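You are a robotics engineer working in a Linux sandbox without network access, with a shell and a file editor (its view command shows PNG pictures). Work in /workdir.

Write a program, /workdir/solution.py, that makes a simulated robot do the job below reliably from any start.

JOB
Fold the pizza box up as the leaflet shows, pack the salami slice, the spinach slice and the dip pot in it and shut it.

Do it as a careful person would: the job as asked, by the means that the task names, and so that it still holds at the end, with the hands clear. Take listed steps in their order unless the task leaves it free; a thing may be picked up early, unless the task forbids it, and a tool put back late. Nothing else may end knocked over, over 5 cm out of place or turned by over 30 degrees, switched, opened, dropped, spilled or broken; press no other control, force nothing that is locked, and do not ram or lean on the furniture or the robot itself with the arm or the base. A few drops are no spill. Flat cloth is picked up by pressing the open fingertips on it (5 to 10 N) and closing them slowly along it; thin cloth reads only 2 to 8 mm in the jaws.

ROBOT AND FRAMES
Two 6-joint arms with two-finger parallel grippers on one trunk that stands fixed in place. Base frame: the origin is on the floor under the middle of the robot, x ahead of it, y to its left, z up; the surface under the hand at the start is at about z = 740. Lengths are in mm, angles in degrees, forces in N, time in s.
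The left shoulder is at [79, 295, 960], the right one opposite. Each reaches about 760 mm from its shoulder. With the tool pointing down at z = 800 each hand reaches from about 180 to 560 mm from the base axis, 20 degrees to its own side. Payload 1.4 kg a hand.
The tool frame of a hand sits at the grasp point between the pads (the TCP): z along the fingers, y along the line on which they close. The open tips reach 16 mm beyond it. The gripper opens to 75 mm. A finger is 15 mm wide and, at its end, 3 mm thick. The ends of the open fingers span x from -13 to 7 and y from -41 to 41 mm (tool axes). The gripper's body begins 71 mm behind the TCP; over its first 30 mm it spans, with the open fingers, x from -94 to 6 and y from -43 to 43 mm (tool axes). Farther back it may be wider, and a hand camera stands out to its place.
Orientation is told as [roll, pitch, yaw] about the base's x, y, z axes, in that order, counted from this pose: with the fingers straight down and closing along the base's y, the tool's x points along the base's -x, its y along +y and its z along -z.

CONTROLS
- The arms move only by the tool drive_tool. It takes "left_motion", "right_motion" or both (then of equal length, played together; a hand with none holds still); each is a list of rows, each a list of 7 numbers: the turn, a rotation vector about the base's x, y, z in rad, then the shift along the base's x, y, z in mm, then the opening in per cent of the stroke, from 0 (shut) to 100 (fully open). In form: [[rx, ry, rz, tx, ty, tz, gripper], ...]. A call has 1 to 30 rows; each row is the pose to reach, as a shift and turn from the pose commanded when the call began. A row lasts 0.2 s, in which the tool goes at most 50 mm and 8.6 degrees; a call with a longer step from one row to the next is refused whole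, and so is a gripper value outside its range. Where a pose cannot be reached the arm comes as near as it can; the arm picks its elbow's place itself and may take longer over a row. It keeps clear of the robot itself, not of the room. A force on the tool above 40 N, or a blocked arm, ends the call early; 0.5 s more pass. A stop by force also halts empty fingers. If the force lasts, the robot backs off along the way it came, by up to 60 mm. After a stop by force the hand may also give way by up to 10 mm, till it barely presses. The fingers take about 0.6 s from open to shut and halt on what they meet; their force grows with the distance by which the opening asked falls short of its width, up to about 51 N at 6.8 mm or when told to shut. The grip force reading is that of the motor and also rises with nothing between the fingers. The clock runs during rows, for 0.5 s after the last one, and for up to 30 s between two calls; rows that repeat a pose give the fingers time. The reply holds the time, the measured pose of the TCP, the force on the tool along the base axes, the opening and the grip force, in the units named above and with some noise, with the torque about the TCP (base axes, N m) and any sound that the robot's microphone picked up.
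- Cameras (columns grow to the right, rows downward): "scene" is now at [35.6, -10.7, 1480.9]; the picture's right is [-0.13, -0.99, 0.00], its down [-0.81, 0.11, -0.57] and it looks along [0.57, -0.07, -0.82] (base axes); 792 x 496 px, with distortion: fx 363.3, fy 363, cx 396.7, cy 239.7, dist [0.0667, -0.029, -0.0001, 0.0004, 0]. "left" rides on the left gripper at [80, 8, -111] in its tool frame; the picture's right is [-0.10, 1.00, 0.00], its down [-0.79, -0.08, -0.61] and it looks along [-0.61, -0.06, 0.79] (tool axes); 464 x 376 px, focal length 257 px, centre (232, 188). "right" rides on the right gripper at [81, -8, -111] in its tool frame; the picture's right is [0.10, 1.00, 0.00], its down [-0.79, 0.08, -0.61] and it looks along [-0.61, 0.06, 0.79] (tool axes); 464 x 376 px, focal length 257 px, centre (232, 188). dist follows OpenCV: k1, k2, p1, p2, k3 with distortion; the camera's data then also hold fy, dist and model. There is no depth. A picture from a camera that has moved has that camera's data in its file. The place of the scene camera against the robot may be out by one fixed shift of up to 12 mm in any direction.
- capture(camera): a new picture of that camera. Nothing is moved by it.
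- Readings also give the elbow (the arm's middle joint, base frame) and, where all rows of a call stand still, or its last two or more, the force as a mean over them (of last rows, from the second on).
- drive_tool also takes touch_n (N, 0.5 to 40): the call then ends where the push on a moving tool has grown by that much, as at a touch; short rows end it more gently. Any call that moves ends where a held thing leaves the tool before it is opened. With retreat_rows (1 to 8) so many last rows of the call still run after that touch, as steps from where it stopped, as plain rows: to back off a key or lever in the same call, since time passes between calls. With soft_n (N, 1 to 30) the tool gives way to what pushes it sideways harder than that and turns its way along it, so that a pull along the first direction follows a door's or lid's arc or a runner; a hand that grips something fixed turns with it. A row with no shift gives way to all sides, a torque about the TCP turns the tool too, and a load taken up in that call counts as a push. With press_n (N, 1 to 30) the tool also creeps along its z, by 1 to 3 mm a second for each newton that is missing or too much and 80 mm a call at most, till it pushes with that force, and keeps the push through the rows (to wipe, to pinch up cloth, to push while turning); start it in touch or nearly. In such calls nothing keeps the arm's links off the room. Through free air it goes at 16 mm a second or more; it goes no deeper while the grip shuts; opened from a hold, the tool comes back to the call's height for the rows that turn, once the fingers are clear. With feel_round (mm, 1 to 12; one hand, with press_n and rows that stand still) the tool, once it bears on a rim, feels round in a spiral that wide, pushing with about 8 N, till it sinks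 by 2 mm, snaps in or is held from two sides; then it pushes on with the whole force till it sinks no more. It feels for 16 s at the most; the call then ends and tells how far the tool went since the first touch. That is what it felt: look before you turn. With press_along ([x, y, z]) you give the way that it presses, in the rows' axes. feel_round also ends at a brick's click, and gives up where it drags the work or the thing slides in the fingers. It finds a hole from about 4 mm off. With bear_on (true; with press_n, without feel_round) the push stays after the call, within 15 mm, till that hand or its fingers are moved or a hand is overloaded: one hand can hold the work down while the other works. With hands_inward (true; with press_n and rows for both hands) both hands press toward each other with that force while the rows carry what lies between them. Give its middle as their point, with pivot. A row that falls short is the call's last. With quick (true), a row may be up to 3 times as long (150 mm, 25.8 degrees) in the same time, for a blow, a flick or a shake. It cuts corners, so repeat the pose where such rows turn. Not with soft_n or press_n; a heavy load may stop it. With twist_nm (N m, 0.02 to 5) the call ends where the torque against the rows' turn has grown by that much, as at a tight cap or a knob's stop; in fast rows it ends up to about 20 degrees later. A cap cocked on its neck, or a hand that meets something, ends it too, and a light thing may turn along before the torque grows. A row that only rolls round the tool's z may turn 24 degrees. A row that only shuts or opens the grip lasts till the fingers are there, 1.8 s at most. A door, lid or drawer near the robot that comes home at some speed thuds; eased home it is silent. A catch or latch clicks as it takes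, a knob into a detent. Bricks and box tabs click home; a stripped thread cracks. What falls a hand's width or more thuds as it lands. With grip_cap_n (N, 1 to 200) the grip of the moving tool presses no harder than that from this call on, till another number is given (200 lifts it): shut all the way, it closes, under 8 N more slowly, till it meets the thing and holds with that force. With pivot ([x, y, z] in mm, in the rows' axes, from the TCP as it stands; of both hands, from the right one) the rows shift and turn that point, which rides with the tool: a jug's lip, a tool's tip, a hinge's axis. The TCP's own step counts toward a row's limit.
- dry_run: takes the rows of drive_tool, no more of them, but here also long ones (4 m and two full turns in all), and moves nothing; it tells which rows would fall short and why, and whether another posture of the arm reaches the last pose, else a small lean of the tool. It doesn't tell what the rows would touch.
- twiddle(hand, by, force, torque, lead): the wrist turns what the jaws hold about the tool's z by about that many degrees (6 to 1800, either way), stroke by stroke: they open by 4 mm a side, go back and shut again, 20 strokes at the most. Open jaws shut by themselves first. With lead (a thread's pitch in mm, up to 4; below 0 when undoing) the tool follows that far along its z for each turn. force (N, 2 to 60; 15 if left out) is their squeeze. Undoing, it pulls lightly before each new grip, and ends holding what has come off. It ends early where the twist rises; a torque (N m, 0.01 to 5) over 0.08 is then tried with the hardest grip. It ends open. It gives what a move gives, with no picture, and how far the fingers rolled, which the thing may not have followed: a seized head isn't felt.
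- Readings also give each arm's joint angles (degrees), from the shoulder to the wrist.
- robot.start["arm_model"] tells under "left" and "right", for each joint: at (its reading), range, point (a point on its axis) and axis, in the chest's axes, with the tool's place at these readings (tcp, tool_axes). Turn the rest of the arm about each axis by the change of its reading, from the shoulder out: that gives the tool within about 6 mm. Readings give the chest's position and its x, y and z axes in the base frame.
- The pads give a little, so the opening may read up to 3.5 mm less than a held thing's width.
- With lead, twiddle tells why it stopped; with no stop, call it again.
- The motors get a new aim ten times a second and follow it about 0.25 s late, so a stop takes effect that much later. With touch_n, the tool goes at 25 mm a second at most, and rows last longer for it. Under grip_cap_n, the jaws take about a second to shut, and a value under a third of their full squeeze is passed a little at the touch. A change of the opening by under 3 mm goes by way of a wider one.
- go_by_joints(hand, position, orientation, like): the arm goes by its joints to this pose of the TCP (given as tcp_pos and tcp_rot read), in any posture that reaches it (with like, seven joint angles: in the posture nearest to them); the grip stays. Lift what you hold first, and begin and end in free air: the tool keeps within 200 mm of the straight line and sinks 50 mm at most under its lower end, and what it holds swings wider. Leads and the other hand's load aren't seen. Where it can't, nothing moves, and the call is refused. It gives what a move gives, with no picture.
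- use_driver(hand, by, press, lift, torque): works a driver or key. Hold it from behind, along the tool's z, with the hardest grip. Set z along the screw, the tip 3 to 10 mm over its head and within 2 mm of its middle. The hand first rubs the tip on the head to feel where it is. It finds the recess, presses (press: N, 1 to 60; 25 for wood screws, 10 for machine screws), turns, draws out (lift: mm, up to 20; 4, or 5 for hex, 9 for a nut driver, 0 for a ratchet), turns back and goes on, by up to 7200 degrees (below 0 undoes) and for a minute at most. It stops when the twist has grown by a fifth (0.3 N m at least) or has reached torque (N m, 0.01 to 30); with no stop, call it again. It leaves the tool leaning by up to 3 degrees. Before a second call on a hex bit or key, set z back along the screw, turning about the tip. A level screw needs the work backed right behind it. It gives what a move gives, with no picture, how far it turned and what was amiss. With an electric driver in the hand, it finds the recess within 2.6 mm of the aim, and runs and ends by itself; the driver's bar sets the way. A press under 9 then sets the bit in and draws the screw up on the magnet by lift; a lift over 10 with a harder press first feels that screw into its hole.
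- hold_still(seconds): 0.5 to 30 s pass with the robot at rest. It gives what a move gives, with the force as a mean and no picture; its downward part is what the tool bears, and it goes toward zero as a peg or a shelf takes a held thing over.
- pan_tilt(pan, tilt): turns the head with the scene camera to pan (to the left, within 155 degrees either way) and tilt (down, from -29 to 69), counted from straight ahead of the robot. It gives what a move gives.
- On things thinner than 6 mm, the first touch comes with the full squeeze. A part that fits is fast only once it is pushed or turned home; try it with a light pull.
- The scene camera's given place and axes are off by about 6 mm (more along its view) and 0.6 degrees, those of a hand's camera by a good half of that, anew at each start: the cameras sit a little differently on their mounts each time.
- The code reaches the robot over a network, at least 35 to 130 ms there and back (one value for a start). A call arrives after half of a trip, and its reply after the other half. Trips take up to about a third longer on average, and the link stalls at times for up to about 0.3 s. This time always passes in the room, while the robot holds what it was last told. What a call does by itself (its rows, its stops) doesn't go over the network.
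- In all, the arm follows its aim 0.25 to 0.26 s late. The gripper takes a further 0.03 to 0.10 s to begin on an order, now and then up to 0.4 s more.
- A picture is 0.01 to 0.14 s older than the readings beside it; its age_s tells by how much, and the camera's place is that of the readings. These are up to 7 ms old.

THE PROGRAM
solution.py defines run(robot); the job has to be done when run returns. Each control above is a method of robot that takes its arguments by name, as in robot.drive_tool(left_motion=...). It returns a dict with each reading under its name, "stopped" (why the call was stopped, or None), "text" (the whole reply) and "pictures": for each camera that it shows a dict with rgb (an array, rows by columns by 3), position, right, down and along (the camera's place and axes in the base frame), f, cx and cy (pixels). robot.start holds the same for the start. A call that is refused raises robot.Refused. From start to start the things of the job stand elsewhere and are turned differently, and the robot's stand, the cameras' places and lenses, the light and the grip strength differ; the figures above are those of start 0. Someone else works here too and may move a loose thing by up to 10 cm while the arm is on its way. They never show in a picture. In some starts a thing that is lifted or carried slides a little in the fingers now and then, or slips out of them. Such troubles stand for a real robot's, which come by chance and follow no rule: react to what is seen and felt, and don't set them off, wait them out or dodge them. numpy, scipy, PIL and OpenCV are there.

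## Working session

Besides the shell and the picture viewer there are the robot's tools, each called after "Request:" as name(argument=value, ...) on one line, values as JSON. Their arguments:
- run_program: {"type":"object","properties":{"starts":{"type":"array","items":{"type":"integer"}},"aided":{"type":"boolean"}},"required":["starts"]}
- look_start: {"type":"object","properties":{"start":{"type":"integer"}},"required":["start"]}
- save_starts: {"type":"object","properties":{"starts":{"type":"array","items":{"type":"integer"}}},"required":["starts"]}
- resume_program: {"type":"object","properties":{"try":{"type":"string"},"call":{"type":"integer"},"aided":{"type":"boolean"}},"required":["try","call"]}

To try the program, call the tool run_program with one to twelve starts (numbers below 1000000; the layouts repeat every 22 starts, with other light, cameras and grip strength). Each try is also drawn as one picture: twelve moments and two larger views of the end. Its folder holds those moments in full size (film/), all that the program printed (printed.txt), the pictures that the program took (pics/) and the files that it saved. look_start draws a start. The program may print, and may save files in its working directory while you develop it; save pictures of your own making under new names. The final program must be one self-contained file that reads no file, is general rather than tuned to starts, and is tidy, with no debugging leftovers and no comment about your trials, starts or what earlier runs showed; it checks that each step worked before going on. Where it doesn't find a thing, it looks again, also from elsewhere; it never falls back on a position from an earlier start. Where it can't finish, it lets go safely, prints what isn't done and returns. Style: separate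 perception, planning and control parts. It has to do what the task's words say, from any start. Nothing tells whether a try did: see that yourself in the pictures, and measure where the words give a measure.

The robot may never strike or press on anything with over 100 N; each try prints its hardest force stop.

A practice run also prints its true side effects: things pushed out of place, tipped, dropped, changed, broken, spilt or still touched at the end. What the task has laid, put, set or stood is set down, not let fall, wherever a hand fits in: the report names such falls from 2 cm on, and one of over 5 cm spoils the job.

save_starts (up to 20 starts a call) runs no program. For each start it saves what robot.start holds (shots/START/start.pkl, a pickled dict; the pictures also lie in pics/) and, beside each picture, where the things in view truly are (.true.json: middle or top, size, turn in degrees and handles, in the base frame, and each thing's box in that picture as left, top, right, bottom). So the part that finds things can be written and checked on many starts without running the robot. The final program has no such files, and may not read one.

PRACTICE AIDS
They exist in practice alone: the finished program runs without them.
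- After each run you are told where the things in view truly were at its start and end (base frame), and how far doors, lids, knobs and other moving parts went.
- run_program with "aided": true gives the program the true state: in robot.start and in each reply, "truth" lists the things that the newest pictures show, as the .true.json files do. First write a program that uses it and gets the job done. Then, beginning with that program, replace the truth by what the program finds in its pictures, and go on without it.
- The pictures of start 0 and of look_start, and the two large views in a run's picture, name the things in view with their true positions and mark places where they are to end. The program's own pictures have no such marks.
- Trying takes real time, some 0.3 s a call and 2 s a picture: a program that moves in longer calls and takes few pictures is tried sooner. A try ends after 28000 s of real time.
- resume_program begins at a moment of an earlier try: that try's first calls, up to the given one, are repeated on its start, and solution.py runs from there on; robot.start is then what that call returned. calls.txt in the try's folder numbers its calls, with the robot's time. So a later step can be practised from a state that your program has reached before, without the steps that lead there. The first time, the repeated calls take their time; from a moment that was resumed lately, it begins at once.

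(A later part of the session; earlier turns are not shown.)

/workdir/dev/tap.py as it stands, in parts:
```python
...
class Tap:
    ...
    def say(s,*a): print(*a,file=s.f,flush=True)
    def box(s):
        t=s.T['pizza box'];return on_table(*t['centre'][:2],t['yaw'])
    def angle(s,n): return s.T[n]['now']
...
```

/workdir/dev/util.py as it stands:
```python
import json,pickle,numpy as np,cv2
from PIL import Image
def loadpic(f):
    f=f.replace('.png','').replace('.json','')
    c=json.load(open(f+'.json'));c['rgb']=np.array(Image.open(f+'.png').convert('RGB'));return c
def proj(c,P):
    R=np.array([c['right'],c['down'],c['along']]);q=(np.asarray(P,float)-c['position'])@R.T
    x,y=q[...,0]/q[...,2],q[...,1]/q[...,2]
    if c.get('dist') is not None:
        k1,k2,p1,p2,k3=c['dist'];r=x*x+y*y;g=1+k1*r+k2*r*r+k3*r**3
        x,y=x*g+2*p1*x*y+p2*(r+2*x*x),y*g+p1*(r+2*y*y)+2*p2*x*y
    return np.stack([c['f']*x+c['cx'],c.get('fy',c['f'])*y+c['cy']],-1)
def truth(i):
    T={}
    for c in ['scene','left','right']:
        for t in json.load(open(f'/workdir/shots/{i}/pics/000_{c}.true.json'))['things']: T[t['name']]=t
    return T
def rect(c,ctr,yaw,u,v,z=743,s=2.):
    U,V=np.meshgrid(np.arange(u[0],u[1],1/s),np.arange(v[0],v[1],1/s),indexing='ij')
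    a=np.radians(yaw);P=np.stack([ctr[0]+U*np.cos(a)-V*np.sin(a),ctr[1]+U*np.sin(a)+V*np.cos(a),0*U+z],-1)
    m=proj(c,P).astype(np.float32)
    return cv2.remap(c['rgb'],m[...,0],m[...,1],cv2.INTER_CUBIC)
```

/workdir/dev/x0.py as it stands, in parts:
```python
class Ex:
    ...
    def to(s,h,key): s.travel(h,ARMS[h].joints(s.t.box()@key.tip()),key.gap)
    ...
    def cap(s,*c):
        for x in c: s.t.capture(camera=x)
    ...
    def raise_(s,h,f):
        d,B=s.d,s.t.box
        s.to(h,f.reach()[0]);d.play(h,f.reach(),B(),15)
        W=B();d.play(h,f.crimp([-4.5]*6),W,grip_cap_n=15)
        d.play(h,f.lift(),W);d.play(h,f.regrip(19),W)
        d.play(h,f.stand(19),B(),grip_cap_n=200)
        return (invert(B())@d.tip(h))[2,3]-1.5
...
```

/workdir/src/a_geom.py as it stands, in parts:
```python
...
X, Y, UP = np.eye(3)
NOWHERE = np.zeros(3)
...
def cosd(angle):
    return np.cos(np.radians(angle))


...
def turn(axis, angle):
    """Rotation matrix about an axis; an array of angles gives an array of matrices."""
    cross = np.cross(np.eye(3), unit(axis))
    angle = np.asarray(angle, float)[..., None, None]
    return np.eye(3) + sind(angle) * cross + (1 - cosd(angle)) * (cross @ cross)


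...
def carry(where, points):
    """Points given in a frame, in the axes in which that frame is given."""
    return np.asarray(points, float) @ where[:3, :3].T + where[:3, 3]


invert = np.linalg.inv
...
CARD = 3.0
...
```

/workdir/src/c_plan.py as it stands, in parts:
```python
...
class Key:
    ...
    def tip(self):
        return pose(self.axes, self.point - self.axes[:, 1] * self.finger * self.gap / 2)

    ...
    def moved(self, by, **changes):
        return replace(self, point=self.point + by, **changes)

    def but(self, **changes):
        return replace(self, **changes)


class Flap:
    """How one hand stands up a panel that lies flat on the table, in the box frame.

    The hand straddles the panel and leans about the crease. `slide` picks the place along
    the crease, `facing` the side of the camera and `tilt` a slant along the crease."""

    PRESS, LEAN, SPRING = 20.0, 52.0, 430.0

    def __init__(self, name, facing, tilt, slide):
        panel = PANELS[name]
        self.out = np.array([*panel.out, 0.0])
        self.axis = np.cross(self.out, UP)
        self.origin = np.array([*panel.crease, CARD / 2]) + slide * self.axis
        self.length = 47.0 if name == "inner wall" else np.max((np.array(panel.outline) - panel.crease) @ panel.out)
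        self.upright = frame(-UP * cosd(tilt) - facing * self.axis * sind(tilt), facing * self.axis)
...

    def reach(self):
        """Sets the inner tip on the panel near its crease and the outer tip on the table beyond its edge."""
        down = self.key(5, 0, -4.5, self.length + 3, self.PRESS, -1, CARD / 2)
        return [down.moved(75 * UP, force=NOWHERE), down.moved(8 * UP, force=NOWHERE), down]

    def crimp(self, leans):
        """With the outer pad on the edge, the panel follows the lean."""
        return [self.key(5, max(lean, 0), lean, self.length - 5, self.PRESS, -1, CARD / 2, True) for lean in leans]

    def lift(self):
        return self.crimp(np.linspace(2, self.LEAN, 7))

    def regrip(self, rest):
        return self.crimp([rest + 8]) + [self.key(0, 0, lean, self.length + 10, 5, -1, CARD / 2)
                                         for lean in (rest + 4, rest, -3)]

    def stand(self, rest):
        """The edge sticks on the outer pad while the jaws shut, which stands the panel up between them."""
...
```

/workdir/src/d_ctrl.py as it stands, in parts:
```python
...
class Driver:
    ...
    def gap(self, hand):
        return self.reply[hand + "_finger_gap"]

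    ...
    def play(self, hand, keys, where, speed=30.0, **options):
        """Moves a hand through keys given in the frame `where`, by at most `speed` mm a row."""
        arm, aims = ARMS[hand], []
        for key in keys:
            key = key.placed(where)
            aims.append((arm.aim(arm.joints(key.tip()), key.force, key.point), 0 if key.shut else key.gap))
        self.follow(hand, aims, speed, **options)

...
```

Request:
resume_program(try="019_start2", call=3, aided=true)

```text
start 2: the program ran to its end; ended at 37 s after 17 calls; force stops 0; side effects: none; picture: runs/021_start2/film.png
truly, at the start (base frame, mm): pizza box middle [393.0, 113.0, 741.0], turned 47.0 degrees; salami slice middle [577.0, -106.0, 760.0], turned -117.0 degrees; pizza box inside top [391.0, 114.0, 743.0], turned 47.0 degrees; spinach slice middle [655.0, -151.0, 760.0], turned -123.0 degrees; dip pot middle [734.0, -191.0, 762.0], turned -110.0 degrees; pizza box left front ear middle [402.0, -56.0, 741.0], turned to -0.0 degrees (shut 90.0, open 0.0); pizza box left back ear middle [225.0, 111.0, 741.0], turned to 0.0 degrees (shut 90.0, open 0.0); pizza box left side middle [313.0, 28.0, 741.0], turned to 0.0 degrees (shut 90.0, open 0.0); pizza box back wall middle [304.0, 196.0, 741.0], turned to -0.0 degrees (shut 90.0, open 0.0); pizza box left lid wing middle [144.0, 200.0, 741.0], turned to 0.0 degrees (shut 90.0, open 0.0); pizza box inner wall middle [521.0, -8.0, 741.0], turned to 0.0 degrees (shut 90.0, open 0.0); pizza box wall top middle [501.0, 10.0, 741.0], turned to -0.0 degrees (shut 90.0, open 0.0); pizza box front wall middle [481.0, 30.0, 741.0], turned to -0.0 degrees (shut 90.0, open 0.0); pizza box lid middle [220.0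, 275.0, 741.0], turned to 0.0 degrees (shut 90.0, open 0.0); pizza box right back ear middle [384.0, 280.0, 741.0], turned to 0.0 degrees (shut 90.0, open 0.0); pizza box right side middle [472.0, 197.0, 741.0], turned to 0.0 degrees (shut 90.0, open 0.0)
truly, at the end (base frame, mm): pizza box middle [429.0, 148.0, 741.0], turned 47.0 degrees; salami slice middle [577.0, -106.0, 760.0], turned -117.0 degrees; pizza box inside top [427.0, 149.0, 743.0], turned 47.0 degrees; spinach slice middle [655.0, -151.0, 760.0], turned -123.0 degrees; dip pot middle [734.0, -191.0, 762.0], turned -110.0 degrees; pizza box left side middle [349.0, 64.0, 742.0], turned to 0.0 degrees (shut 90.0, open 0.0); pizza box left back ear middle [261.0, 147.0, 742.0], turned to 0.7 degrees (shut 90.0, open 0.0); pizza box left front ear middle [438.0, -20.0, 742.0], turned to 0.7 degrees (shut 90.0, open 0.0); pizza box back wall middle [341.0, 232.0, 741.0], turned to 0.0 degrees (shut 90.0, open 0.0); pizza box front wall middle [517.0, 65.0, 742.0], turned to 0.5 degrees (shut 90.0, open 0.0); pizza box wall top middle [537.0, 45.0, 742.0], turned to -0.0 degrees (shut 90.0, open 0.0); pizza box inner wall middle [557.0, 27.0, 742.0], turned to 0.0 degrees (shut 90.0, open 0.0); pizza box left lid wing middle [181.0, 237.0, 742.0], turned to 0.2 degrees (shut 90.0, open 0.0); pizza box right side middle [509.0, 232.0, 742.0], turned to 0.1 degrees (shut 90.0, open 0.0); pizza box lid middle [257.0, 311.0, 741.0], turned to -0.0 degrees (shut 90.0, open 0.0); pizza box right back ear middle [421.0, 315.0, 742.0], turned to 0.3 degrees (shut 90.0, open 0.0)
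truly, parts that move: pizza box left front ear turns from 90 (shut) to 0 (open) degrees: -0 at the start, -0 to 0.7 on the way, 0.7 at the end; pizza box left back ear turns from 90 (shut) to 0 (open) degrees: 0 at the start, 0 to 0.7 on the way, 0.7 at the end; pizza box left side turns from 90 (shut) to 0 (open) degrees: 0 at the start, -0.1 to 0.1 on the way, 0 at the end; pizza box back wall turns from 90 (shut) to 0 (open) degrees: -0 at the start, -0.1 to 0.1 on the way, 0 at the end; pizza box left lid wing turns from 90 (shut) to 0 (open) degrees: 0 at the start, 0 to 0.2 on the way, 0.2 at the end; pizza box inner wall turns from 90 (shut) to 0 (open) degrees: 0 at the start, 0 to 0 on the way, 0 at the end; pizza box wall top turns from 90 (shut) to 0 (open) degrees: -0 at the start, -0 to -0 on the way, -0 at the end; pizza box front wall turns from 90 (shut) to 0 (open) degrees: -0 at the start, -0 to 0.6 on the way, 0.5 at the end
```

```bash
/workdir/dev/lg | grep -v '^[0-9]'; /workdir/dev/lg | grep -o '^[0-9]* .*pb=[^ ]*' | awk '{printf "%s %s; ",$1,$NF}'
```

```text
/workdir/runs/021_start2
R 3 --down lean -2.2 out 60.1 0.1 in 7.7 2.1 52.5 0.1 F -2 18 M 0.24 A 0.0
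R 4 (-4, 8, 8) lean -3.4 out 43.9 -0.5 in 2.0 1.9 42.0 6.0 F 7 17 M 0.09 A -0.0
R 5 (0, 18, 8) lean -2.7 out 44.4 -0.2 in 5.1 1.7 39.4 14.1 F 5 17 M -0.36 A 0.1
R 6 (13, 18, 8) lean 8.3 out 22.4 4.1 in 5.5 1.6 17.1 0.0 F 6 16 M -0.19 A 0.0
R 8 --down lean -2.1 out 60.5 -0.2 in 7.7 1.7 52.8 0.1 F -1 19 M 0.01 A 0.0
R 9 (-4, 8, 12) lean -3.4 out 48.2 -1.1 in 1.9 1.7 46.4 4.6 F 11 17 M 0.16 A 0.0
R 10 (0, 18, 12) lean -3.8 out 43.3 -0.8 in 5.1 1.7 38.3 9.8 F 8 15 M -0.06 A -0.0
R 11 (13, 18, 12) lean 2.5 out 31.2 2.1 in 11.0 1.2 20.3 0.0 F 4 15 M -0.20 A -0.0
R 13 --down lean -2.0 out 60.8 -0.4 in 7.7 1.5 53.1 0.0 F -0 18 M -0.01 A 0.0
R 14 (-4, 8, 9) lean -3.5 out 44.5 -0.7 in 2.2 1.8 42.3 5.4 F 7 16 M 0.09 A 0.0
R 15 (0, 18, 9) lean -3.2 out 43.6 -0.6 in 3.6 1.6 40.0 14.6 F 7 16 M -0.36 A 0.0
R 16 (24, 18, 9) lean 16.1 out 18.0 5.0 in 6.0 1.6 12.5 0.1 F 1 16 M 0.02 A 0.0

0 pb=393,113,47; 4 pb=391,111,47; 5 pb=401,123,47; 6 pb=402,124,47; 7 pb=404,127,48; 9 pb=404,126,48; 10 pb=417,143,48; 11 pb=433,162,49; 12 pb=410,128,46; 14 pb=409,126,46; 15 pb=419,138,46; 16 pb=428,147,46; 17 pb=429,148,47; 
```

```bash
cd /workdir/dev; cat > x2.py <<'E'
def trial(e,n,fc,tilt,N,S,rows):
    t,d,h=e.t,e.d,'left';f=Flap(n,fc,tilt,0);W=t.box();L=f.length
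    def rep(s):
        T=invert(t.box())@d.tip(h);p=[carry(T,[0,k*f.outer*d.gap(h)/2,0]) for k in(1,-1)];F=W[:3,:3].T@d.reply['left_wrist_force']
        t.say('R',t.n,s,'lean %.1f out %.1f in %.1f'%(np.degrees(np.arcsin(T[2,1]*f.outer)),(p[0]-f.origin)@f.out,(p[1]-f.origin)@f.out),d.gap(h),d.reply['left_gripper_force'],'F %.0f %.0f'%(F@f.out,F[2]),'box %.0f'%((invert(W)@t.box())[:3,3]@f.out),'A',t.angle(n))
    def key(l,g,S):
        k=f.key(L-g-2,0,l,g,N,-1,1.5);return k.but(force=k.force-S*f.out)
    k=f.key(L+7-75,0,-3.5,75,N,-1,1.5)
    d.play(h,[k.moved(15*UP,force=NOWHERE),k.moved(6*UP,force=NOWHERE),k],W,15)
    try:
        d.play(h,[key(-3,g,S) for g in(72,69,66)],W);rep(('--',n[0],tilt,N,S))
        for r in rows: d.play(h,[key(l,g,S) for l,g in r],W);rep('')
    except Trouble as er: t.say(str(er)[28:90])
    k=k.but(force=-3*UP);d.play(h,[k,k,k.moved(25*UP,force=NOWHERE)],W)
def main(t):
    e=Ex(t);e.cap('scene')
    for n,fc in(('left side',1),('right side',-1)):
        e.to('left',Flap(n,fc,0,0).reach()[0]);A=[(0,62.9),(3.5,59.8),(7.5,56.7)];B=[(0,65),(2,64),(4,63),(6,62),(7.5,61)]
        for a in((0,20,3,[A]),(0,20,3,[B]),(10,20,0,[A]),(0,12,2,[A])): trial(e,n,fc,*a)
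        trial(e,n,fc,0,20,3,[A+[(12,53.6),(17,53.6),(22,53.6),(28,50.5),(34,50.5),(40,50.5)]] if fc>0 else [B+[(l,61-(l-7.5)/4) for l in range(10,41,3)]])
E
./mk x0 x2
```

```text
(no output)
```

Request:
resume_program(try="019_start2", call=3, aided=true)

```text
start 2: the program ran to its end; ended at 53 s after 28 calls; force stops 1, the hardest at 40 N; side effects: none; picture: runs/022_start2/film.png
truly, at the start (base frame, mm): pizza box middle [393.0, 113.0, 741.0], turned 47.0 degrees; salami slice middle [577.0, -106.0, 760.0], turned -117.0 degrees; pizza box inside top [391.0, 114.0, 743.0], turned 47.0 degrees; spinach slice middle [655.0, -151.0, 760.0], turned -123.0 degrees; dip pot middle [734.0, -191.0, 762.0], turned -110.0 degrees; pizza box left front ear middle [402.0, -56.0, 741.0], turned to -0.0 degrees (shut 90.0, open 0.0); pizza box left back ear middle [225.0, 111.0, 741.0], turned to 0.0 degrees (shut 90.0, open 0.0); pizza box left side middle [313.0, 28.0, 741.0], turned to 0.0 degrees (shut 90.0, open 0.0); pizza box back wall middle [304.0, 196.0, 741.0], turned to -0.0 degrees (shut 90.0, open 0.0); pizza box left lid wing middle [144.0, 200.0, 741.0], turned to 0.0 degrees (shut 90.0, open 0.0); pizza box inner wall middle [521.0, -8.0, 741.0], turned to 0.0 degrees (shut 90.0, open 0.0); pizza box wall top middle [501.0, 10.0, 741.0], turned to -0.0 degrees (shut 90.0, open 0.0); pizza box front wall middle [481.0, 30.0, 741.0], turned to -0.0 degrees (shut 90.0, open 0.0); pizza box lid middle [220.0, 275.0, 741.0], turned to 0.0 degrees (shut 90.0, open 0.0); pizza box right back ear middle [384.0, 280.0, 741.0], turned to 0.0 degrees (shut 90.0, open 0.0); pizza box right side middle [472.0, 197.0, 741.0],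 turned to 0.0 degrees (shut 90.0, open 0.0)
truly, at the end (base frame, mm): pizza box middle [398.0, 117.0, 741.0], turned 48.0 degrees; salami slice middle [577.0, -106.0, 760.0], turned -117.0 degrees; pizza box inside top [397.0, 118.0, 743.0], turned 48.0 degrees; spinach slice middle [655.0, -151.0, 760.0], turned -123.0 degrees; dip pot middle [734.0, -191.0, 762.0], turned -110.0 degrees; pizza box right side middle [476.0, 203.0, 742.0], turned to 0.0 degrees (shut 90.0, open 0.0); pizza box right back ear middle [387.0, 284.0, 742.0], turned to 0.5 degrees (shut 90.0, open 0.0); pizza box right front ear middle [567.0, 121.0, 742.0], turned to 0.3 degrees (shut 90.0, open 0.0); pizza box back wall middle [308.0, 199.0, 742.0], turned to 0.0 degrees (shut 90.0, open 0.0); pizza box front wall middle [488.0, 36.0, 742.0], turned to 0.3 degrees (shut 90.0, open 0.0); pizza box leaflet middle [605.0, 340.0, 873.0], turned -40.0 degrees; pizza box wall top middle [508.0, 17.0, 742.0], turned to -0.0 degrees (shut 90.0, open 0.0); pizza box inner wall middle [528.0, -2.0, 742.0], turned to -0.0 degrees (shut 90.0, open 0.0); pizza box left side middle [320.0, 31.0, 742.0], turned to 0.4 degrees (shut 90.0, open 0.0); pizza box right lid wing middle [292.0, 358.0, 742.0], turned to 0.0 degrees (shut 90.0, open 0.0); pizza box left back ear middle [231.0, 113.0, 742.0], turned to 0.4 degrees (shut 90.0, open 0.0)
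truly, parts that move: pizza box left front ear turns from 90 (shut) to 0 (open) degrees: -0 at the start, -0 to 0.3 on the way, 0.3 at the end; pizza box left back ear turns from 90 (shut) to 0 (open) degrees: 0 at the start, 0 to 0.4 on the way, 0.4 at the end; pizza box left side turns from 90 (shut) to 0 (open) degrees: 0 at the start, 0 to 11.1 on the way, 0.4 at the end; pizza box back wall turns from 90 (shut) to 0 (open) degrees: -0 at the start, -0 to 0.2 on the way, 0 at the end; pizza box left lid wing turns from 90 (shut) to 0 (open) degrees: 0 at the start, 0 to 0.2 on the way, 0.2 at the end; pizza box inner wall turns from 90 (shut) to 0 (open) degrees: 0 at the start, 0 to 0 on the way, -0 at the end; pizza box wall top turns from 90 (shut) to 0 (open) degrees: -0 at the start, -0 to -0 on the way, -0 at the end; pizza box front wall turns from 90 (shut) to 0 (open) degrees: -0 at the start, -0 to 0.4 on the way, 0.3 at the end
```

```bash
/workdir/dev/lg | grep -v '^[0-9]'
```

```text
/workdir/runs/022_start2
R 4 ('--', 'l', 0, 20, 3) lean -1.7 out 48.2 in -18.8 67.0 4.3 F 3 19 box 3 A 0.1
R 5  lean 6.7 out 44.3 in -13.9 58.6 10.7 F 5 19 box 1 A 11.1
R 8 ('--', 'l', 0, 20, 3) lean -1.6 out 47.7 in -18.6 66.4 0.6 F 2 20 box 2 A 0.1
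R 9  lean 6.6 out 42.8 in -16.8 60.0 0.1 F 5 20 box 0 A 0.1
R 12 ('--', 'l', 10, 20, 0) lean -1.2 out 48.6 in -16.9 65.5 0.0 F 1 21 box 1 A 0.2
R 13  lean 7.0 out 45.4 in -13.0 58.9 10.5 F 2 20 box 1 A 10.9
R 16 ('--', 'l', 0, 12, 2) lean -1.8 out 48.1 in -17.7 65.8 0.1 F 3 12 box 1 A 0.1
R 17  lean 7.2 out 43.2 in -12.3 56.0 0.1 F 3 13 box 0 A 1.1
R 20 ('--', 'l', 0, 20, 3) lean -1.7 out 48.5 in -17.5 66.1 0.0 F 3 20 box 1 A 1.1
R 21  lean 37.9 out 28.8 in -10.2 49.3 0.0 F 3 19 box -2 A 0.4
R 25 ('--', 'r', 0, 20, 3) lean -2.6 out 49.4 in -16.9 66.4 2.7 F 3 20 box 3 A 0.2
R 26  lean 5.4 out 47.0 in -10.7 58.0 7.9 F 4 20 box 1 A 10.2
TROUBLE the left hand stopped short: stopped in row 5 (left hand): the force on the tool passed its limit at 40 N (the readings are from after the stop); the commanded pose is now the measured one
```

```bash
cd /workdir/dev; cat > x2.py <<'E'
def trial(e,n,fc,tilt,yaw,N,cap,S,dd,top=15.5):
    t,d,h=e.t,e.d,'left';f=Flap(n,fc,tilt,0);W=t.box();L=f.length;f.upright=turn(UP,yaw)@f.upright
    def key(l,S):
        k=f.key(dd,0,l,L-dd-2,N,-1,1.5,True);return k.but(force=k.force-S*f.out)
    k=f.key(dd,0,-4,(L+5-dd)/cosd(yaw),N,-1,1.5);best=0;info='';a0=t.angle(n)
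    try:
        d.play(h,[k.moved(15*UP,force=NOWHERE),k.moved(6*UP,force=NOWHERE),k.but(force=NOWHERE),k],W,10)
        d.play(h,[key(-3,0)]*5,W,grip_cap_n=8)
        for l in np.arange(-1,20,1.5):
            d.play(h,[key(l,S)],W,grip_cap_n=float(np.interp(l,[0,6],[min(8,cap),cap])));a=t.angle(n)
            if a<best-1 or (l>3 and a<a0+1): break
            best=a;info='g %.1f G %.1f'%(d.gap(h),d.reply['left_gripper_force'])
            if a>top: d.play(h,[key(x,0) for x in(6,0,-3)],W);break
    except Trouble as er: info+=str(er)[55:90]
    t.say('R',t.n,n[0],'tilt',tilt,'yaw',yaw,'N',N,'cap',cap,'S',S,'d',dd,'|',a0,'->',best,info)
    k=k.but(force=-2*UP);d.play(h,[k,k,k.moved(25*UP,force=NOWHERE)],W)
def main(t):
    e=Ex(t);e.cap('scene')
    for n,fc,A in(('left side',1,[(0,0,8,8,2,0),(0,0,10,12,2,0),(0,0,10,16,2,0),(0,0,15,12,4,0),(0,0,15,18,4,0),(0,0,12,12,0,-12),(0,0,12,12,3,-12),(0,0,12,16,3,-12)]),
                  ('right side',-1,[(0,0,12,12,3,0),(20,0,12,12,3,0),(-15,0,12,12,3,0),(0,15,12,12,3,0),(0,-15,12,12,3,0),(20,15,12,12,3,0),(20,-15,12,12,3,0),(0,0,5,8,1,0)])):
        e.to('left',Flap(n,fc,0,0).reach()[0])
        for a in A: trial(e,n,fc,*a,top=14)
E
./mk x0 x2
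```

```text
(no output)
```

Request:
resume_program(try="019_start2", call=3, aided=true)

```text
start 2: the program ran to its end; ended at 141 s after 107 calls; force stops 0; side effects: none; picture: runs/023_start2/film.png
truly, at the start (base frame, mm): pizza box middle [393.0, 113.0, 741.0], turned 47.0 degrees; salami slice middle [577.0, -106.0, 760.0], turned -117.0 degrees; pizza box inside top [391.0, 114.0, 743.0], turned 47.0 degrees; spinach slice middle [655.0, -151.0, 760.0], turned -123.0 degrees; dip pot middle [734.0, -191.0, 762.0], turned -110.0 degrees; pizza box left front ear middle [402.0, -56.0, 741.0], turned to -0.0 degrees (shut 90.0, open 0.0); pizza box left back ear middle [225.0, 111.0, 741.0], turned to 0.0 degrees (shut 90.0, open 0.0); pizza box left side middle [313.0, 28.0, 741.0], turned to 0.0 degrees (shut 90.0, open 0.0); pizza box back wall middle [304.0, 196.0, 741.0], turned to -0.0 degrees (shut 90.0, open 0.0); pizza box left lid wing middle [144.0, 200.0, 741.0], turned to 0.0 degrees (shut 90.0, open 0.0); pizza box inner wall middle [521.0, -8.0, 741.0], turned to 0.0 degrees (shut 90.0, open 0.0); pizza box wall top middle [501.0, 10.0, 741.0], turned to -0.0 degrees (shut 90.0, open 0.0); pizza box front wall middle [481.0, 30.0, 741.0], turned to -0.0 degrees (shut 90.0, open 0.0); pizza box lid middle [220.0, 275.0, 741.0], turned to 0.0 degrees (shut 90.0, open 0.0); pizza box right back ear middle [384.0, 280.0, 741.0], turned to 0.0 degrees (shut 90.0, open 0.0); pizza box right side middle [472.0, 197.0, 741.0], turned to 0.0 degrees (shut 90.0, open 0.0)
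truly, at the end (base frame, mm): pizza box middle [395.0, 119.0, 741.0], turned 47.0 degrees; salami slice middle [577.0, -106.0, 760.0], turned -117.0 degrees; pizza box inside top [394.0, 120.0, 743.0], turned 47.0 degrees; spinach slice middle [655.0, -151.0, 760.0], turned -123.0 degrees; dip pot middle [734.0, -191.0, 762.0], turned -110.0 degrees; pizza box right side middle [474.0, 204.0, 741.0], turned to 0.0 degrees (shut 90.0, open 0.0); pizza box right front ear middle [564.0, 121.0, 742.0], turned to 0.3 degrees (shut 90.0, open 0.0); pizza box right back ear middle [385.0, 286.0, 742.0], turned to 0.3 degrees (shut 90.0, open 0.0); pizza box front wall middle [484.0, 37.0, 742.0], turned to 0.0 degrees (shut 90.0, open 0.0); pizza box back wall middle [306.0, 201.0, 742.0], turned to 0.0 degrees (shut 90.0, open 0.0); pizza box leaflet middle [605.0, 340.0, 873.0], turned -40.0 degrees; pizza box wall top middle [505.0, 18.0, 742.0], turned to -0.0 degrees (shut 90.0, open 0.0); pizza box inner wall middle [525.0, -1.0, 742.0], turned to -0.0 degrees (shut 90.0, open 0.0); pizza box left side middle [316.0, 34.0, 742.0], turned to 0.7 degrees (shut 90.0, open 0.0); pizza box right lid wing middle [291.0, 360.0, 742.0], turned to 0.0 degrees (shut 90.0, open 0.0); pizza box left front ear middle [406.0, -49.0, 742.0], turned to 0.5 degrees (shut 90.0, open 0.0)
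truly, parts that move: pizza box left front ear turns from 90 (shut) to 0 (open) degrees: -0 at the start, -0 to 0.8 on the way, 0.5 at the end; pizza box left back ear turns from 90 (shut) to 0 (open) degrees: 0 at the start, 0 to 0.9 on the way, 0.8 at the end; pizza box left side turns from 90 (shut) to 0 (open) degrees: 0 at the start, -0.1 to 15 on the way, 0.7 at the end; pizza box back wall turns from 90 (shut) to 0 (open) degrees: -0 at the start, -0 to 0.1 on the way, 0 at the end; pizza box left lid wing turns from 90 (shut) to 0 (open) degrees: 0 at the start, 0 to 0.1 on the way, 0.1 at the end; pizza box inner wall turns from 90 (shut) to 0 (open) degrees: 0 at the start, 0 to 0 on the way, -0 at the end; pizza box wall top turns from 90 (shut) to 0 (open) degrees: -0 at the start, -0 to -0 on the way, -0 at the end; pizza box front wall turns from 90 (shut) to 0 (open) degrees: -0 at the start, -0 to 0.3 on the way, 0 at the end
```

```bash
/workdir/dev/lg | grep -v '^[0-9]'
```

```text
/workdir/runs/023_start2
R 8 l tilt 0 yaw 0 N 8 cap 8 S 2 d 0 | 0.0 -> -0.0 g 0.0 G 27.9
R 19 l tilt 0 yaw 0 N 10 cap 12 S 2 d 0 | -0.0 -> 9.9 g 44.4 G 14.1
R 33 l tilt 0 yaw 0 N 10 cap 16 S 2 d 0 | 0.1 -> 15.0 g 42.6 G 14.5
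R 40 l tilt 0 yaw 0 N 15 cap 12 S 4 d 0 | -0.1 -> 4.7 g 49.9 G 6.0
R 54 l tilt 0 yaw 0 N 15 cap 18 S 4 d 0 | -0.0 -> 14.4 g 45.8 G 14.6
R 59 l tilt 0 yaw 0 N 12 cap 12 S 0 d -12 | 0.3 -> 1.6 g 52.2 G 4.9
R 68 l tilt 0 yaw 0 N 12 cap 12 S 3 d -12 | 0.2 -> 8.8 g 56.8 G 6.6
R 76 l tilt 0 yaw 0 N 12 cap 16 S 3 d -12 | 0.3 -> 6.0 g 49.6 G 5.4
R 86 r tilt 0 yaw 0 N 12 cap 12 S 3 d 0 | 0.0 -> 7.2 g 44.1 G 14.6
R 98 r tilt 20 yaw 0 N 12 cap 12 S 3 d 0 | 0.1 -> 11.3 g 46.1 G 8.7
R 106 r tilt -15 yaw 0 N 12 cap 12 S 3 d 0 | 0.1 -> 5.4 g 41.8 G 7.6
TROUBLE the left hand stopped short: out of reach
```

```bash
cd /workdir/dev; python3 - <<'E'
s=open('x2.py').read()
s=s[:s.index('def main')].replace("float(np.interp(l,[0,6],[min(8,cap),cap]))","float(np.interp(l,[-1,6],cap))").replace("info='g %.1f G %.1f'%","info+=' %.0f/%.0f'%").replace("np.arange(-1,20,1.5)","np.arange(-1,20,2)")
s+='''def main(t):
    e=Ex(t);e.cap('scene')
    A=[(0,0,15,(17,17),3,-2),(0,0,15,(20,20),3,-2),(0,0,15,(12,22),3,-2),(0,0,15,(12,28),3,-2),(0,0,10,(12,20),2,-2),(8,0,15,(17,22),3,-8),(0,0,18,(17,22),4,-2)]
    for n,fc in(('left side',1),('right side',-1)):
        e.to('left',Flap(n,fc,0,0).reach()[0])
        for a in A: trial(e,n,fc,*a,top=13)
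'''
open('x2.py','w').write(s)
E
./mk x0 x2
```

```text
(no output)
```

Request:
resume_program(try="019_start2", call=3, aided=true)

```text
start 2: the program ran to its end; ended at 205 s after 156 calls; force stops 0; side effects: none; picture: runs/024_start2/film.png
truly, at the start (base frame, mm): pizza box middle [393.0, 113.0, 741.0], turned 47.0 degrees; salami slice middle [577.0, -106.0, 760.0], turned -117.0 degrees; pizza box inside top [391.0, 114.0, 743.0], turned 47.0 degrees; spinach slice middle [655.0, -151.0, 760.0], turned -123.0 degrees; dip pot middle [734.0, -191.0, 762.0], turned -110.0 degrees; pizza box left front ear middle [402.0, -56.0, 741.0], turned to -0.0 degrees (shut 90.0, open 0.0); pizza box left back ear middle [225.0, 111.0, 741.0], turned to 0.0 degrees (shut 90.0, open 0.0); pizza box left side middle [313.0, 28.0, 741.0], turned to 0.0 degrees (shut 90.0, open 0.0); pizza box back wall middle [304.0, 196.0, 741.0], turned to -0.0 degrees (shut 90.0, open 0.0); pizza box left lid wing middle [144.0, 200.0, 741.0], turned to 0.0 degrees (shut 90.0, open 0.0); pizza box inner wall middle [521.0, -8.0, 741.0], turned to 0.0 degrees (shut 90.0, open 0.0); pizza box wall top middle [501.0, 10.0, 741.0], turned to -0.0 degrees (shut 90.0, open 0.0); pizza box front wall middle [481.0, 30.0, 741.0], turned to -0.0 degrees (shut 90.0, open 0.0); pizza box lid middle [220.0, 275.0, 741.0], turned to 0.0 degrees (shut 90.0, open 0.0); pizza box right back ear middle [384.0, 280.0, 741.0], turned to 0.0 degrees (shut 90.0, open 0.0); pizza box right side middle [472.0, 197.0, 741.0], turned to 0.0 degrees (shut 90.0, open 0.0)
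truly, at the end (base frame, mm): pizza box middle [399.0, 119.0, 741.0], turned 47.0 degrees; salami slice middle [577.0, -106.0, 760.0], turned -117.0 degrees; pizza box inside top [398.0, 120.0, 743.0], turned 47.0 degrees; spinach slice middle [655.0, -151.0, 760.0], turned -123.0 degrees; dip pot middle [734.0, -191.0, 762.0], turned -110.0 degrees; pizza box right side middle [479.0, 203.0, 742.0], turned to 0.3 degrees (shut 90.0, open 0.0); pizza box right back ear middle [392.0, 286.0, 742.0], turned to 1.0 degrees (shut 90.0, open 0.0); pizza box right front ear middle [568.0, 119.0, 742.0], turned to 0.5 degrees (shut 90.0, open 0.0); pizza box back wall middle [311.0, 202.0, 741.0], turned to -0.0 degrees (shut 90.0, open 0.0); pizza box front wall middle [488.0, 35.0, 742.0], turned to 0.2 degrees (shut 90.0, open 0.0); pizza box leaflet middle [605.0, 340.0, 873.0], turned -40.0 degrees; pizza box wall top middle [508.0, 16.0, 742.0], turned to -0.1 degrees (shut 90.0, open 0.0); pizza box inner wall middle [528.0, -3.0, 742.0], turned to -0.1 degrees (shut 90.0, open 0.0); pizza box left side middle [320.0, 34.0, 742.0], turned to 0.6 degrees (shut 90.0, open 0.0); pizza box right lid wing middle [298.0, 361.0, 742.0], turned to 0.0 degrees (shut 90.0, open 0.0); pizza box lid middle [227.0, 282.0, 741.0], turned to 0.0 degrees (shut 90.0, open 0.0)
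truly, parts that move: pizza box left front ear turns from 90 (shut) to 0 (open) degrees: -0 at the start, -0 to 0.6 on the way, 0.5 at the end; pizza box left back ear turns from 90 (shut) to 0 (open) degrees: 0 at the start, 0 to 0.8 on the way, 0.6 at the end; pizza box left side turns from 90 (shut) to 0 (open) degrees: 0 at the start, -0.2 to 14.3 on the way, 0.6 at the end; pizza box back wall turns from 90 (shut) to 0 (open) degrees: -0 at the start, -0 to 0.2 on the way, -0 at the end; pizza box left lid wing turns from 90 (shut) to 0 (open) degrees: 0 at the start, 0 to 0.1 on the way, 0.1 at the end; pizza box inner wall turns from 90 (shut) to 0 (open) degrees: 0 at the start, -0.1 to 0 on the way, -0.1 at the end; pizza box wall top turns from 90 (shut) to 0 (open) degrees: -0 at the start, -0.1 to -0 on the way, -0.1 at the end; pizza box front wall turns from 90 (shut) to 0 (open) degrees: -0 at the start, -0 to 0.6 on the way, 0.2 at the end
```

```bash
/workdir/dev/lg | grep -v '^[0-9]' | sed 's/yaw 0//'
```

```text
/workdir/runs/024_start2
R 12 l tilt 0  N 15 cap (17, 17) S 3 d -2 | 0.0 -> 13.3  47/15 47/14 46/15 46/15 46/15 46/15 46/14
R 23 l tilt 0  N 15 cap (20, 20) S 3 d -2 | 0.7 -> 14.1  43/20 43/20 43/20 43/20 43/19 42/19 42/19
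R 34 l tilt 0  N 15 cap (12, 22) S 3 d -2 | 0.5 -> 13.3  46/10 46/15 46/15 46/20 46/20 46/20 46/20
R 45 l tilt 0  N 15 cap (12, 28) S 3 d -2 | 0.7 -> 14.3  49/12 48/15 44/19 38/19 37/24 37/25 37/25
R 55 l tilt 0  N 10 cap (12, 20) S 2 d -2 | -0.2 -> 12.2  45/7 44/10 43/15 43/15 40/13 38/17
R 65 l tilt 8  N 15 cap (17, 22) S 3 d -8 | 0.0 -> 13.2  47/13 46/12 43/16 41/18 40/19 40/20
R 76 l tilt 0  N 18 cap (17, 22) S 4 d -2 | 0.1 -> 13.4  49/15 49/15 45/15 45/21 45/20 45/20 45/21
R 89 r tilt 0  N 15 cap (17, 17) S 3 d -2 | 0.1 -> 14.5  46/14 46/13 46/14 46/15 46/15 46/15 46/14 46/15
R 100 r tilt 0  N 15 cap (20, 20) S 3 d -2 | 0.5 -> 13.6  41/19 39/17 39/17 39/17 39/17 39/16 39/16
R 112 r tilt 0  N 15 cap (12, 22) S 3 d -2 | -0.0 -> 14.6  46/14 46/14 46/15 45/20 45/20 45/20 45/20 45/20
R 124 r tilt 0  N 15 cap (12, 28) S 3 d -2 | 0.0 -> 14.3  48/12 48/14 46/19 46/24 46/25 46/25 46/25 46/24
R 132 r tilt 0  N 10 cap (12, 20) S 2 d -2 | 0.0 -> 7.9  42/9 41/11 41/14 40/12
R 143 r tilt 8  N 15 cap (17, 22) S 3 d -8 | 0.0 -> 14.0  50/11 47/14 42/14 39/20 39/20 39/20 39/19
R 155 r tilt 0  N 18 cap (17, 22) S 4 d -2 | -0.0 -> 14.2  46/14 46/14 46/20 46/20 46/20 46/19 46/19 46/19
```

```bash
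cd /workdir/src; python3 - <<'E'
s=open('c_plan.py').read()
a=s.index('    def reach(self):');b=s.index('    def regrip(self')
s=s[:a]+'''    def reach(self):
        """Sets the inner tip on the crease and the outer tip on the table beyond the panel's edge."""
        touch = self.key(-2, 0, -4, self.length + 7, 0, -1, CARD / 2)
        return [touch.moved(75 * UP), touch.moved(8 * UP), touch, touch.but(force=-self.PRESS * UP)]

    def crimp(self, leans):
        """With the outer pad on the edge, the panel follows the lean."""
        keys = [self.key(-1, 0, lean, self.length - 1, self.PRESS, -1, CARD / 2, True) for lean in leans]
        return [key.but(force=key.force - self.out * np.interp(lean, [-3, -1, 15, 30], [0, 3, 3, 0]))
                for key, lean in zip(keys, leans)]

    def lift(self):
        """Stages of the lean, each with its grip force: the inner tip bears more as the edge rises."""
        return [(self.crimp([-3] * 5), 8), (self.crimp([-1]), 17), (self.crimp([1]), 18), (self.crimp([3, 5]), 21),
                (self.crimp([7, 9, 11, 13, 16, 20, 25, 30, 36, 42, 48]), 23)]

'''+s[b:]
s=s.replace("20.0, 52.0, 430.0","17.0, 52.0, 430.0")
open('c_plan.py','w').write(s)
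s=open('../dev/x0.py').read()
s=s.replace("d.play(h,f.crimp([-4.5]*6),W,grip_cap_n=15)","[d.play(h,k,W,grip_cap_n=c) for k,c in f.lift()]").replace("d.play(h,f.lift(),W);","")
open('../dev/x0.py','w').write(s)
E
cd ../dev; ./mk x0 x1; python3 mock.py 2 | tail -1
```

```text
 mock done
```

Request:
run_program(starts=[2], aided=true)

```text
start 2: the program ran to its end; ended at 52 s after 26 calls; force stops 0; side effects: pizza box left side is still touched; picture: runs/025_start2/film.png
truly, at the start (base frame, mm): pizza box middle [393.0, 113.0, 741.0], turned 47.0 degrees; salami slice middle [577.0, -106.0, 760.0], turned -117.0 degrees; pizza box inside top [391.0, 114.0, 743.0], turned 47.0 degrees; spinach slice middle [655.0, -151.0, 760.0], turned -123.0 degrees; dip pot middle [734.0, -191.0, 762.0], turned -110.0 degrees; pizza box left front ear middle [402.0, -56.0, 741.0], turned to -0.0 degrees (shut 90.0, open 0.0); pizza box left back ear middle [225.0, 111.0, 741.0], turned to 0.0 degrees (shut 90.0, open 0.0); pizza box left side middle [313.0, 28.0, 741.0], turned to 0.0 degrees (shut 90.0, open 0.0); pizza box back wall middle [304.0, 196.0, 741.0], turned to -0.0 degrees (shut 90.0, open 0.0); pizza box left lid wing middle [144.0, 200.0, 741.0], turned to 0.0 degrees (shut 90.0, open 0.0); pizza box inner wall middle [521.0, -8.0, 741.0], turned to 0.0 degrees (shut 90.0, open 0.0); pizza box wall top middle [501.0, 10.0, 741.0], turned to -0.0 degrees (shut 90.0, open 0.0); pizza box front wall middle [481.0, 30.0, 741.0], turned to -0.0 degrees (shut 90.0, open 0.0); pizza box lid middle [220.0, 275.0, 741.0], turned to 0.0 degrees (shut 90.0, open 0.0); pizza box right back ear middle [384.0, 280.0, 741.0], turned to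 0.0 degrees (shut 90.0, open 0.0); pizza box right side middle [472.0, 197.0, 741.0], turned to 0.0 degrees (shut 90.0, open 0.0)
truly, at the end (base frame, mm): pizza box middle [441.0, 180.0, 742.0], turned 51.0 degrees; salami slice middle [577.0, -106.0, 760.0], turned -117.0 degrees; pizza box inside top [440.0, 181.0, 743.0], turned 51.0 degrees; spinach slice middle [655.0, -151.0, 760.0], turned -123.0 degrees; dip pot middle [734.0, -191.0, 762.0], turned -110.0 degrees; pizza box left side middle [368.0, 91.0, 746.0], turned to 10.8 degrees (shut 90.0, open 0.0); pizza box left back ear middle [275.0, 168.0, 746.0], turned to 0.2 degrees (shut 90.0, open 0.0); pizza box left front ear middle [463.0, 13.0, 746.0], turned to 0.1 degrees (shut 90.0, open 0.0); pizza box back wall middle [348.0, 257.0, 742.0], turned to -0.0 degrees (shut 90.0, open 0.0); pizza box front wall middle [535.0, 103.0, 742.0], turned to 0.1 degrees (shut 90.0, open 0.0); pizza box wall top middle [557.0, 86.0, 742.0], turned to -0.0 degrees (shut 90.0, open 0.0); pizza box inner wall middle [578.0, 68.0, 742.0], turned to -0.1 degrees (shut 90.0, open 0.0); pizza box right side middle [504.0, 257.0, 765.0], turned to 71.2 degrees (shut 90.0, open 0.0); pizza box left lid wing middle [188.0, 251.0, 742.0], turned to 0.7 degrees (shut 90.0, open 0.0); pizza box right front ear middle [599.0, 180.0, 765.0], turned to -0.7 degrees (shut 90.0, open 0.0); pizza box lid middle [258.0, 331.0, 742.0], turned to -0.0 degrees (shut 90.0, open 0.0)
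truly, parts that move: pizza box left front ear turns from 90 (shut) to 0 (open) degrees: -0 at the start, -0 to 0.2 on the way, 0.1 at the end; pizza box left back ear turns from 90 (shut) to 0 (open) degrees: 0 at the start, 0 to 0.3 on the way, 0.2 at the end; pizza box left side turns from 90 (shut) to 0 (open) degrees: 0 at the start, 0 to 50.2 on the way, 10.8 at the end; pizza box back wall turns from 90 (shut) to 0 (open) degrees: -0 at the start, -0 to 0.1 on the way, -0 at the end; pizza box left lid wing turns from 90 (shut) to 0 (open) degrees: 0 at the start, 0 to 0.7 on the way, 0.7 at the end; pizza box inner wall turns from 90 (shut) to 0 (open) degrees: 0 at the start, -0.1 to 0 on the way, -0.1 at the end; pizza box wall top turns from 90 (shut) to 0 (open) degrees: -0 at the start, -0 to -0 on the way, -0 at the end; pizza box front wall turns from 90 (shut) to 0 (open) degrees: -0 at the start, -0 to 0.8 on the way, 0.1 at the end
```

```bash
/workdir/dev/lg
```

```text
/workdir/runs/025_start2
0 pb=393,113,47
1 r g75/0 F0,2,-2 @-357,-220,324
2 l g75/0 F-1,0,-1 @78,187,325
right side 16.0 left [-1, 0, 0]
4 l g56/0 F-4,7,-1 @117,2,78
5 l g56/0 F0,-4,16 @121,0,-1 pb=392,113,47
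6 l g46/10 F1,1,15 @118,0,-1 pb=393,113,47
7 l g46/15 F4,-1,16 @116,0,-1 rs=2
8 l g46/14 F5,0,15 @116,-1,1 pb=392,113,47 rs=4
9 l g46/20 F4,1,16 @115,-1,2 rs=8
10 l g37/19 F1,-3,15 @108,1,21 pb=392,112,47 rs=51
11 l g59/0 F-5,6,5 @119,1,0 pb=393,114,47 rs=17
12 l g3/12 F1,-2,4 @96,2,33 pb=393,111,46 rs=85
13 l g3/12 F0,2,13 @65,3,21 rbe=-3 rs=139 rfe=-3
14 rbe=-4 rfe=-4
15 l g3/9 F-2,2,2 @98,2,33 rbe=0 rs=81 rfe=0
16 l g24/0 F-1,1,-1 @99,1,75 pb=392,110,46 rs=72
left side 14.0 left [1, 8, 0]
17 l g57/0 F0,-5,0 @-119,1,74
18 l g56/0 F1,2,16 @-122,2,2
19 l g46/11 F-1,0,17 @-115,2,2 pb=390,107,46
20 l g45/14 F-3,0,17 @-114,2,2
21 l g45/16 F-4,-2,17 @-113,2,3 ls=3
22 l g44/20 F-4,0,17 @-113,2,4 ls=7
23 l g43/19 F-3,1,16 @-105,2,20 pb=391,108,46 ls=50
24 l g60/0 F-1,4,6 @-131,2,5 pb=391,108,46/1 ls=8
25 l g5/51 F-2,-1,2 @-123,2,30 pb=409,132,48 ls=40 rs=71
26 l g0/36 F1,-1,0 @-135,7,12 pb=441,180,51 ls=11 stopped in row 6 (left hand): the held thing left the tool; the commanded pose is now the measured one
TROUBLE the left hand stopped short: stopped in row 6 (left hand): the held thing left the tool; the commanded pose is now the measured one
```

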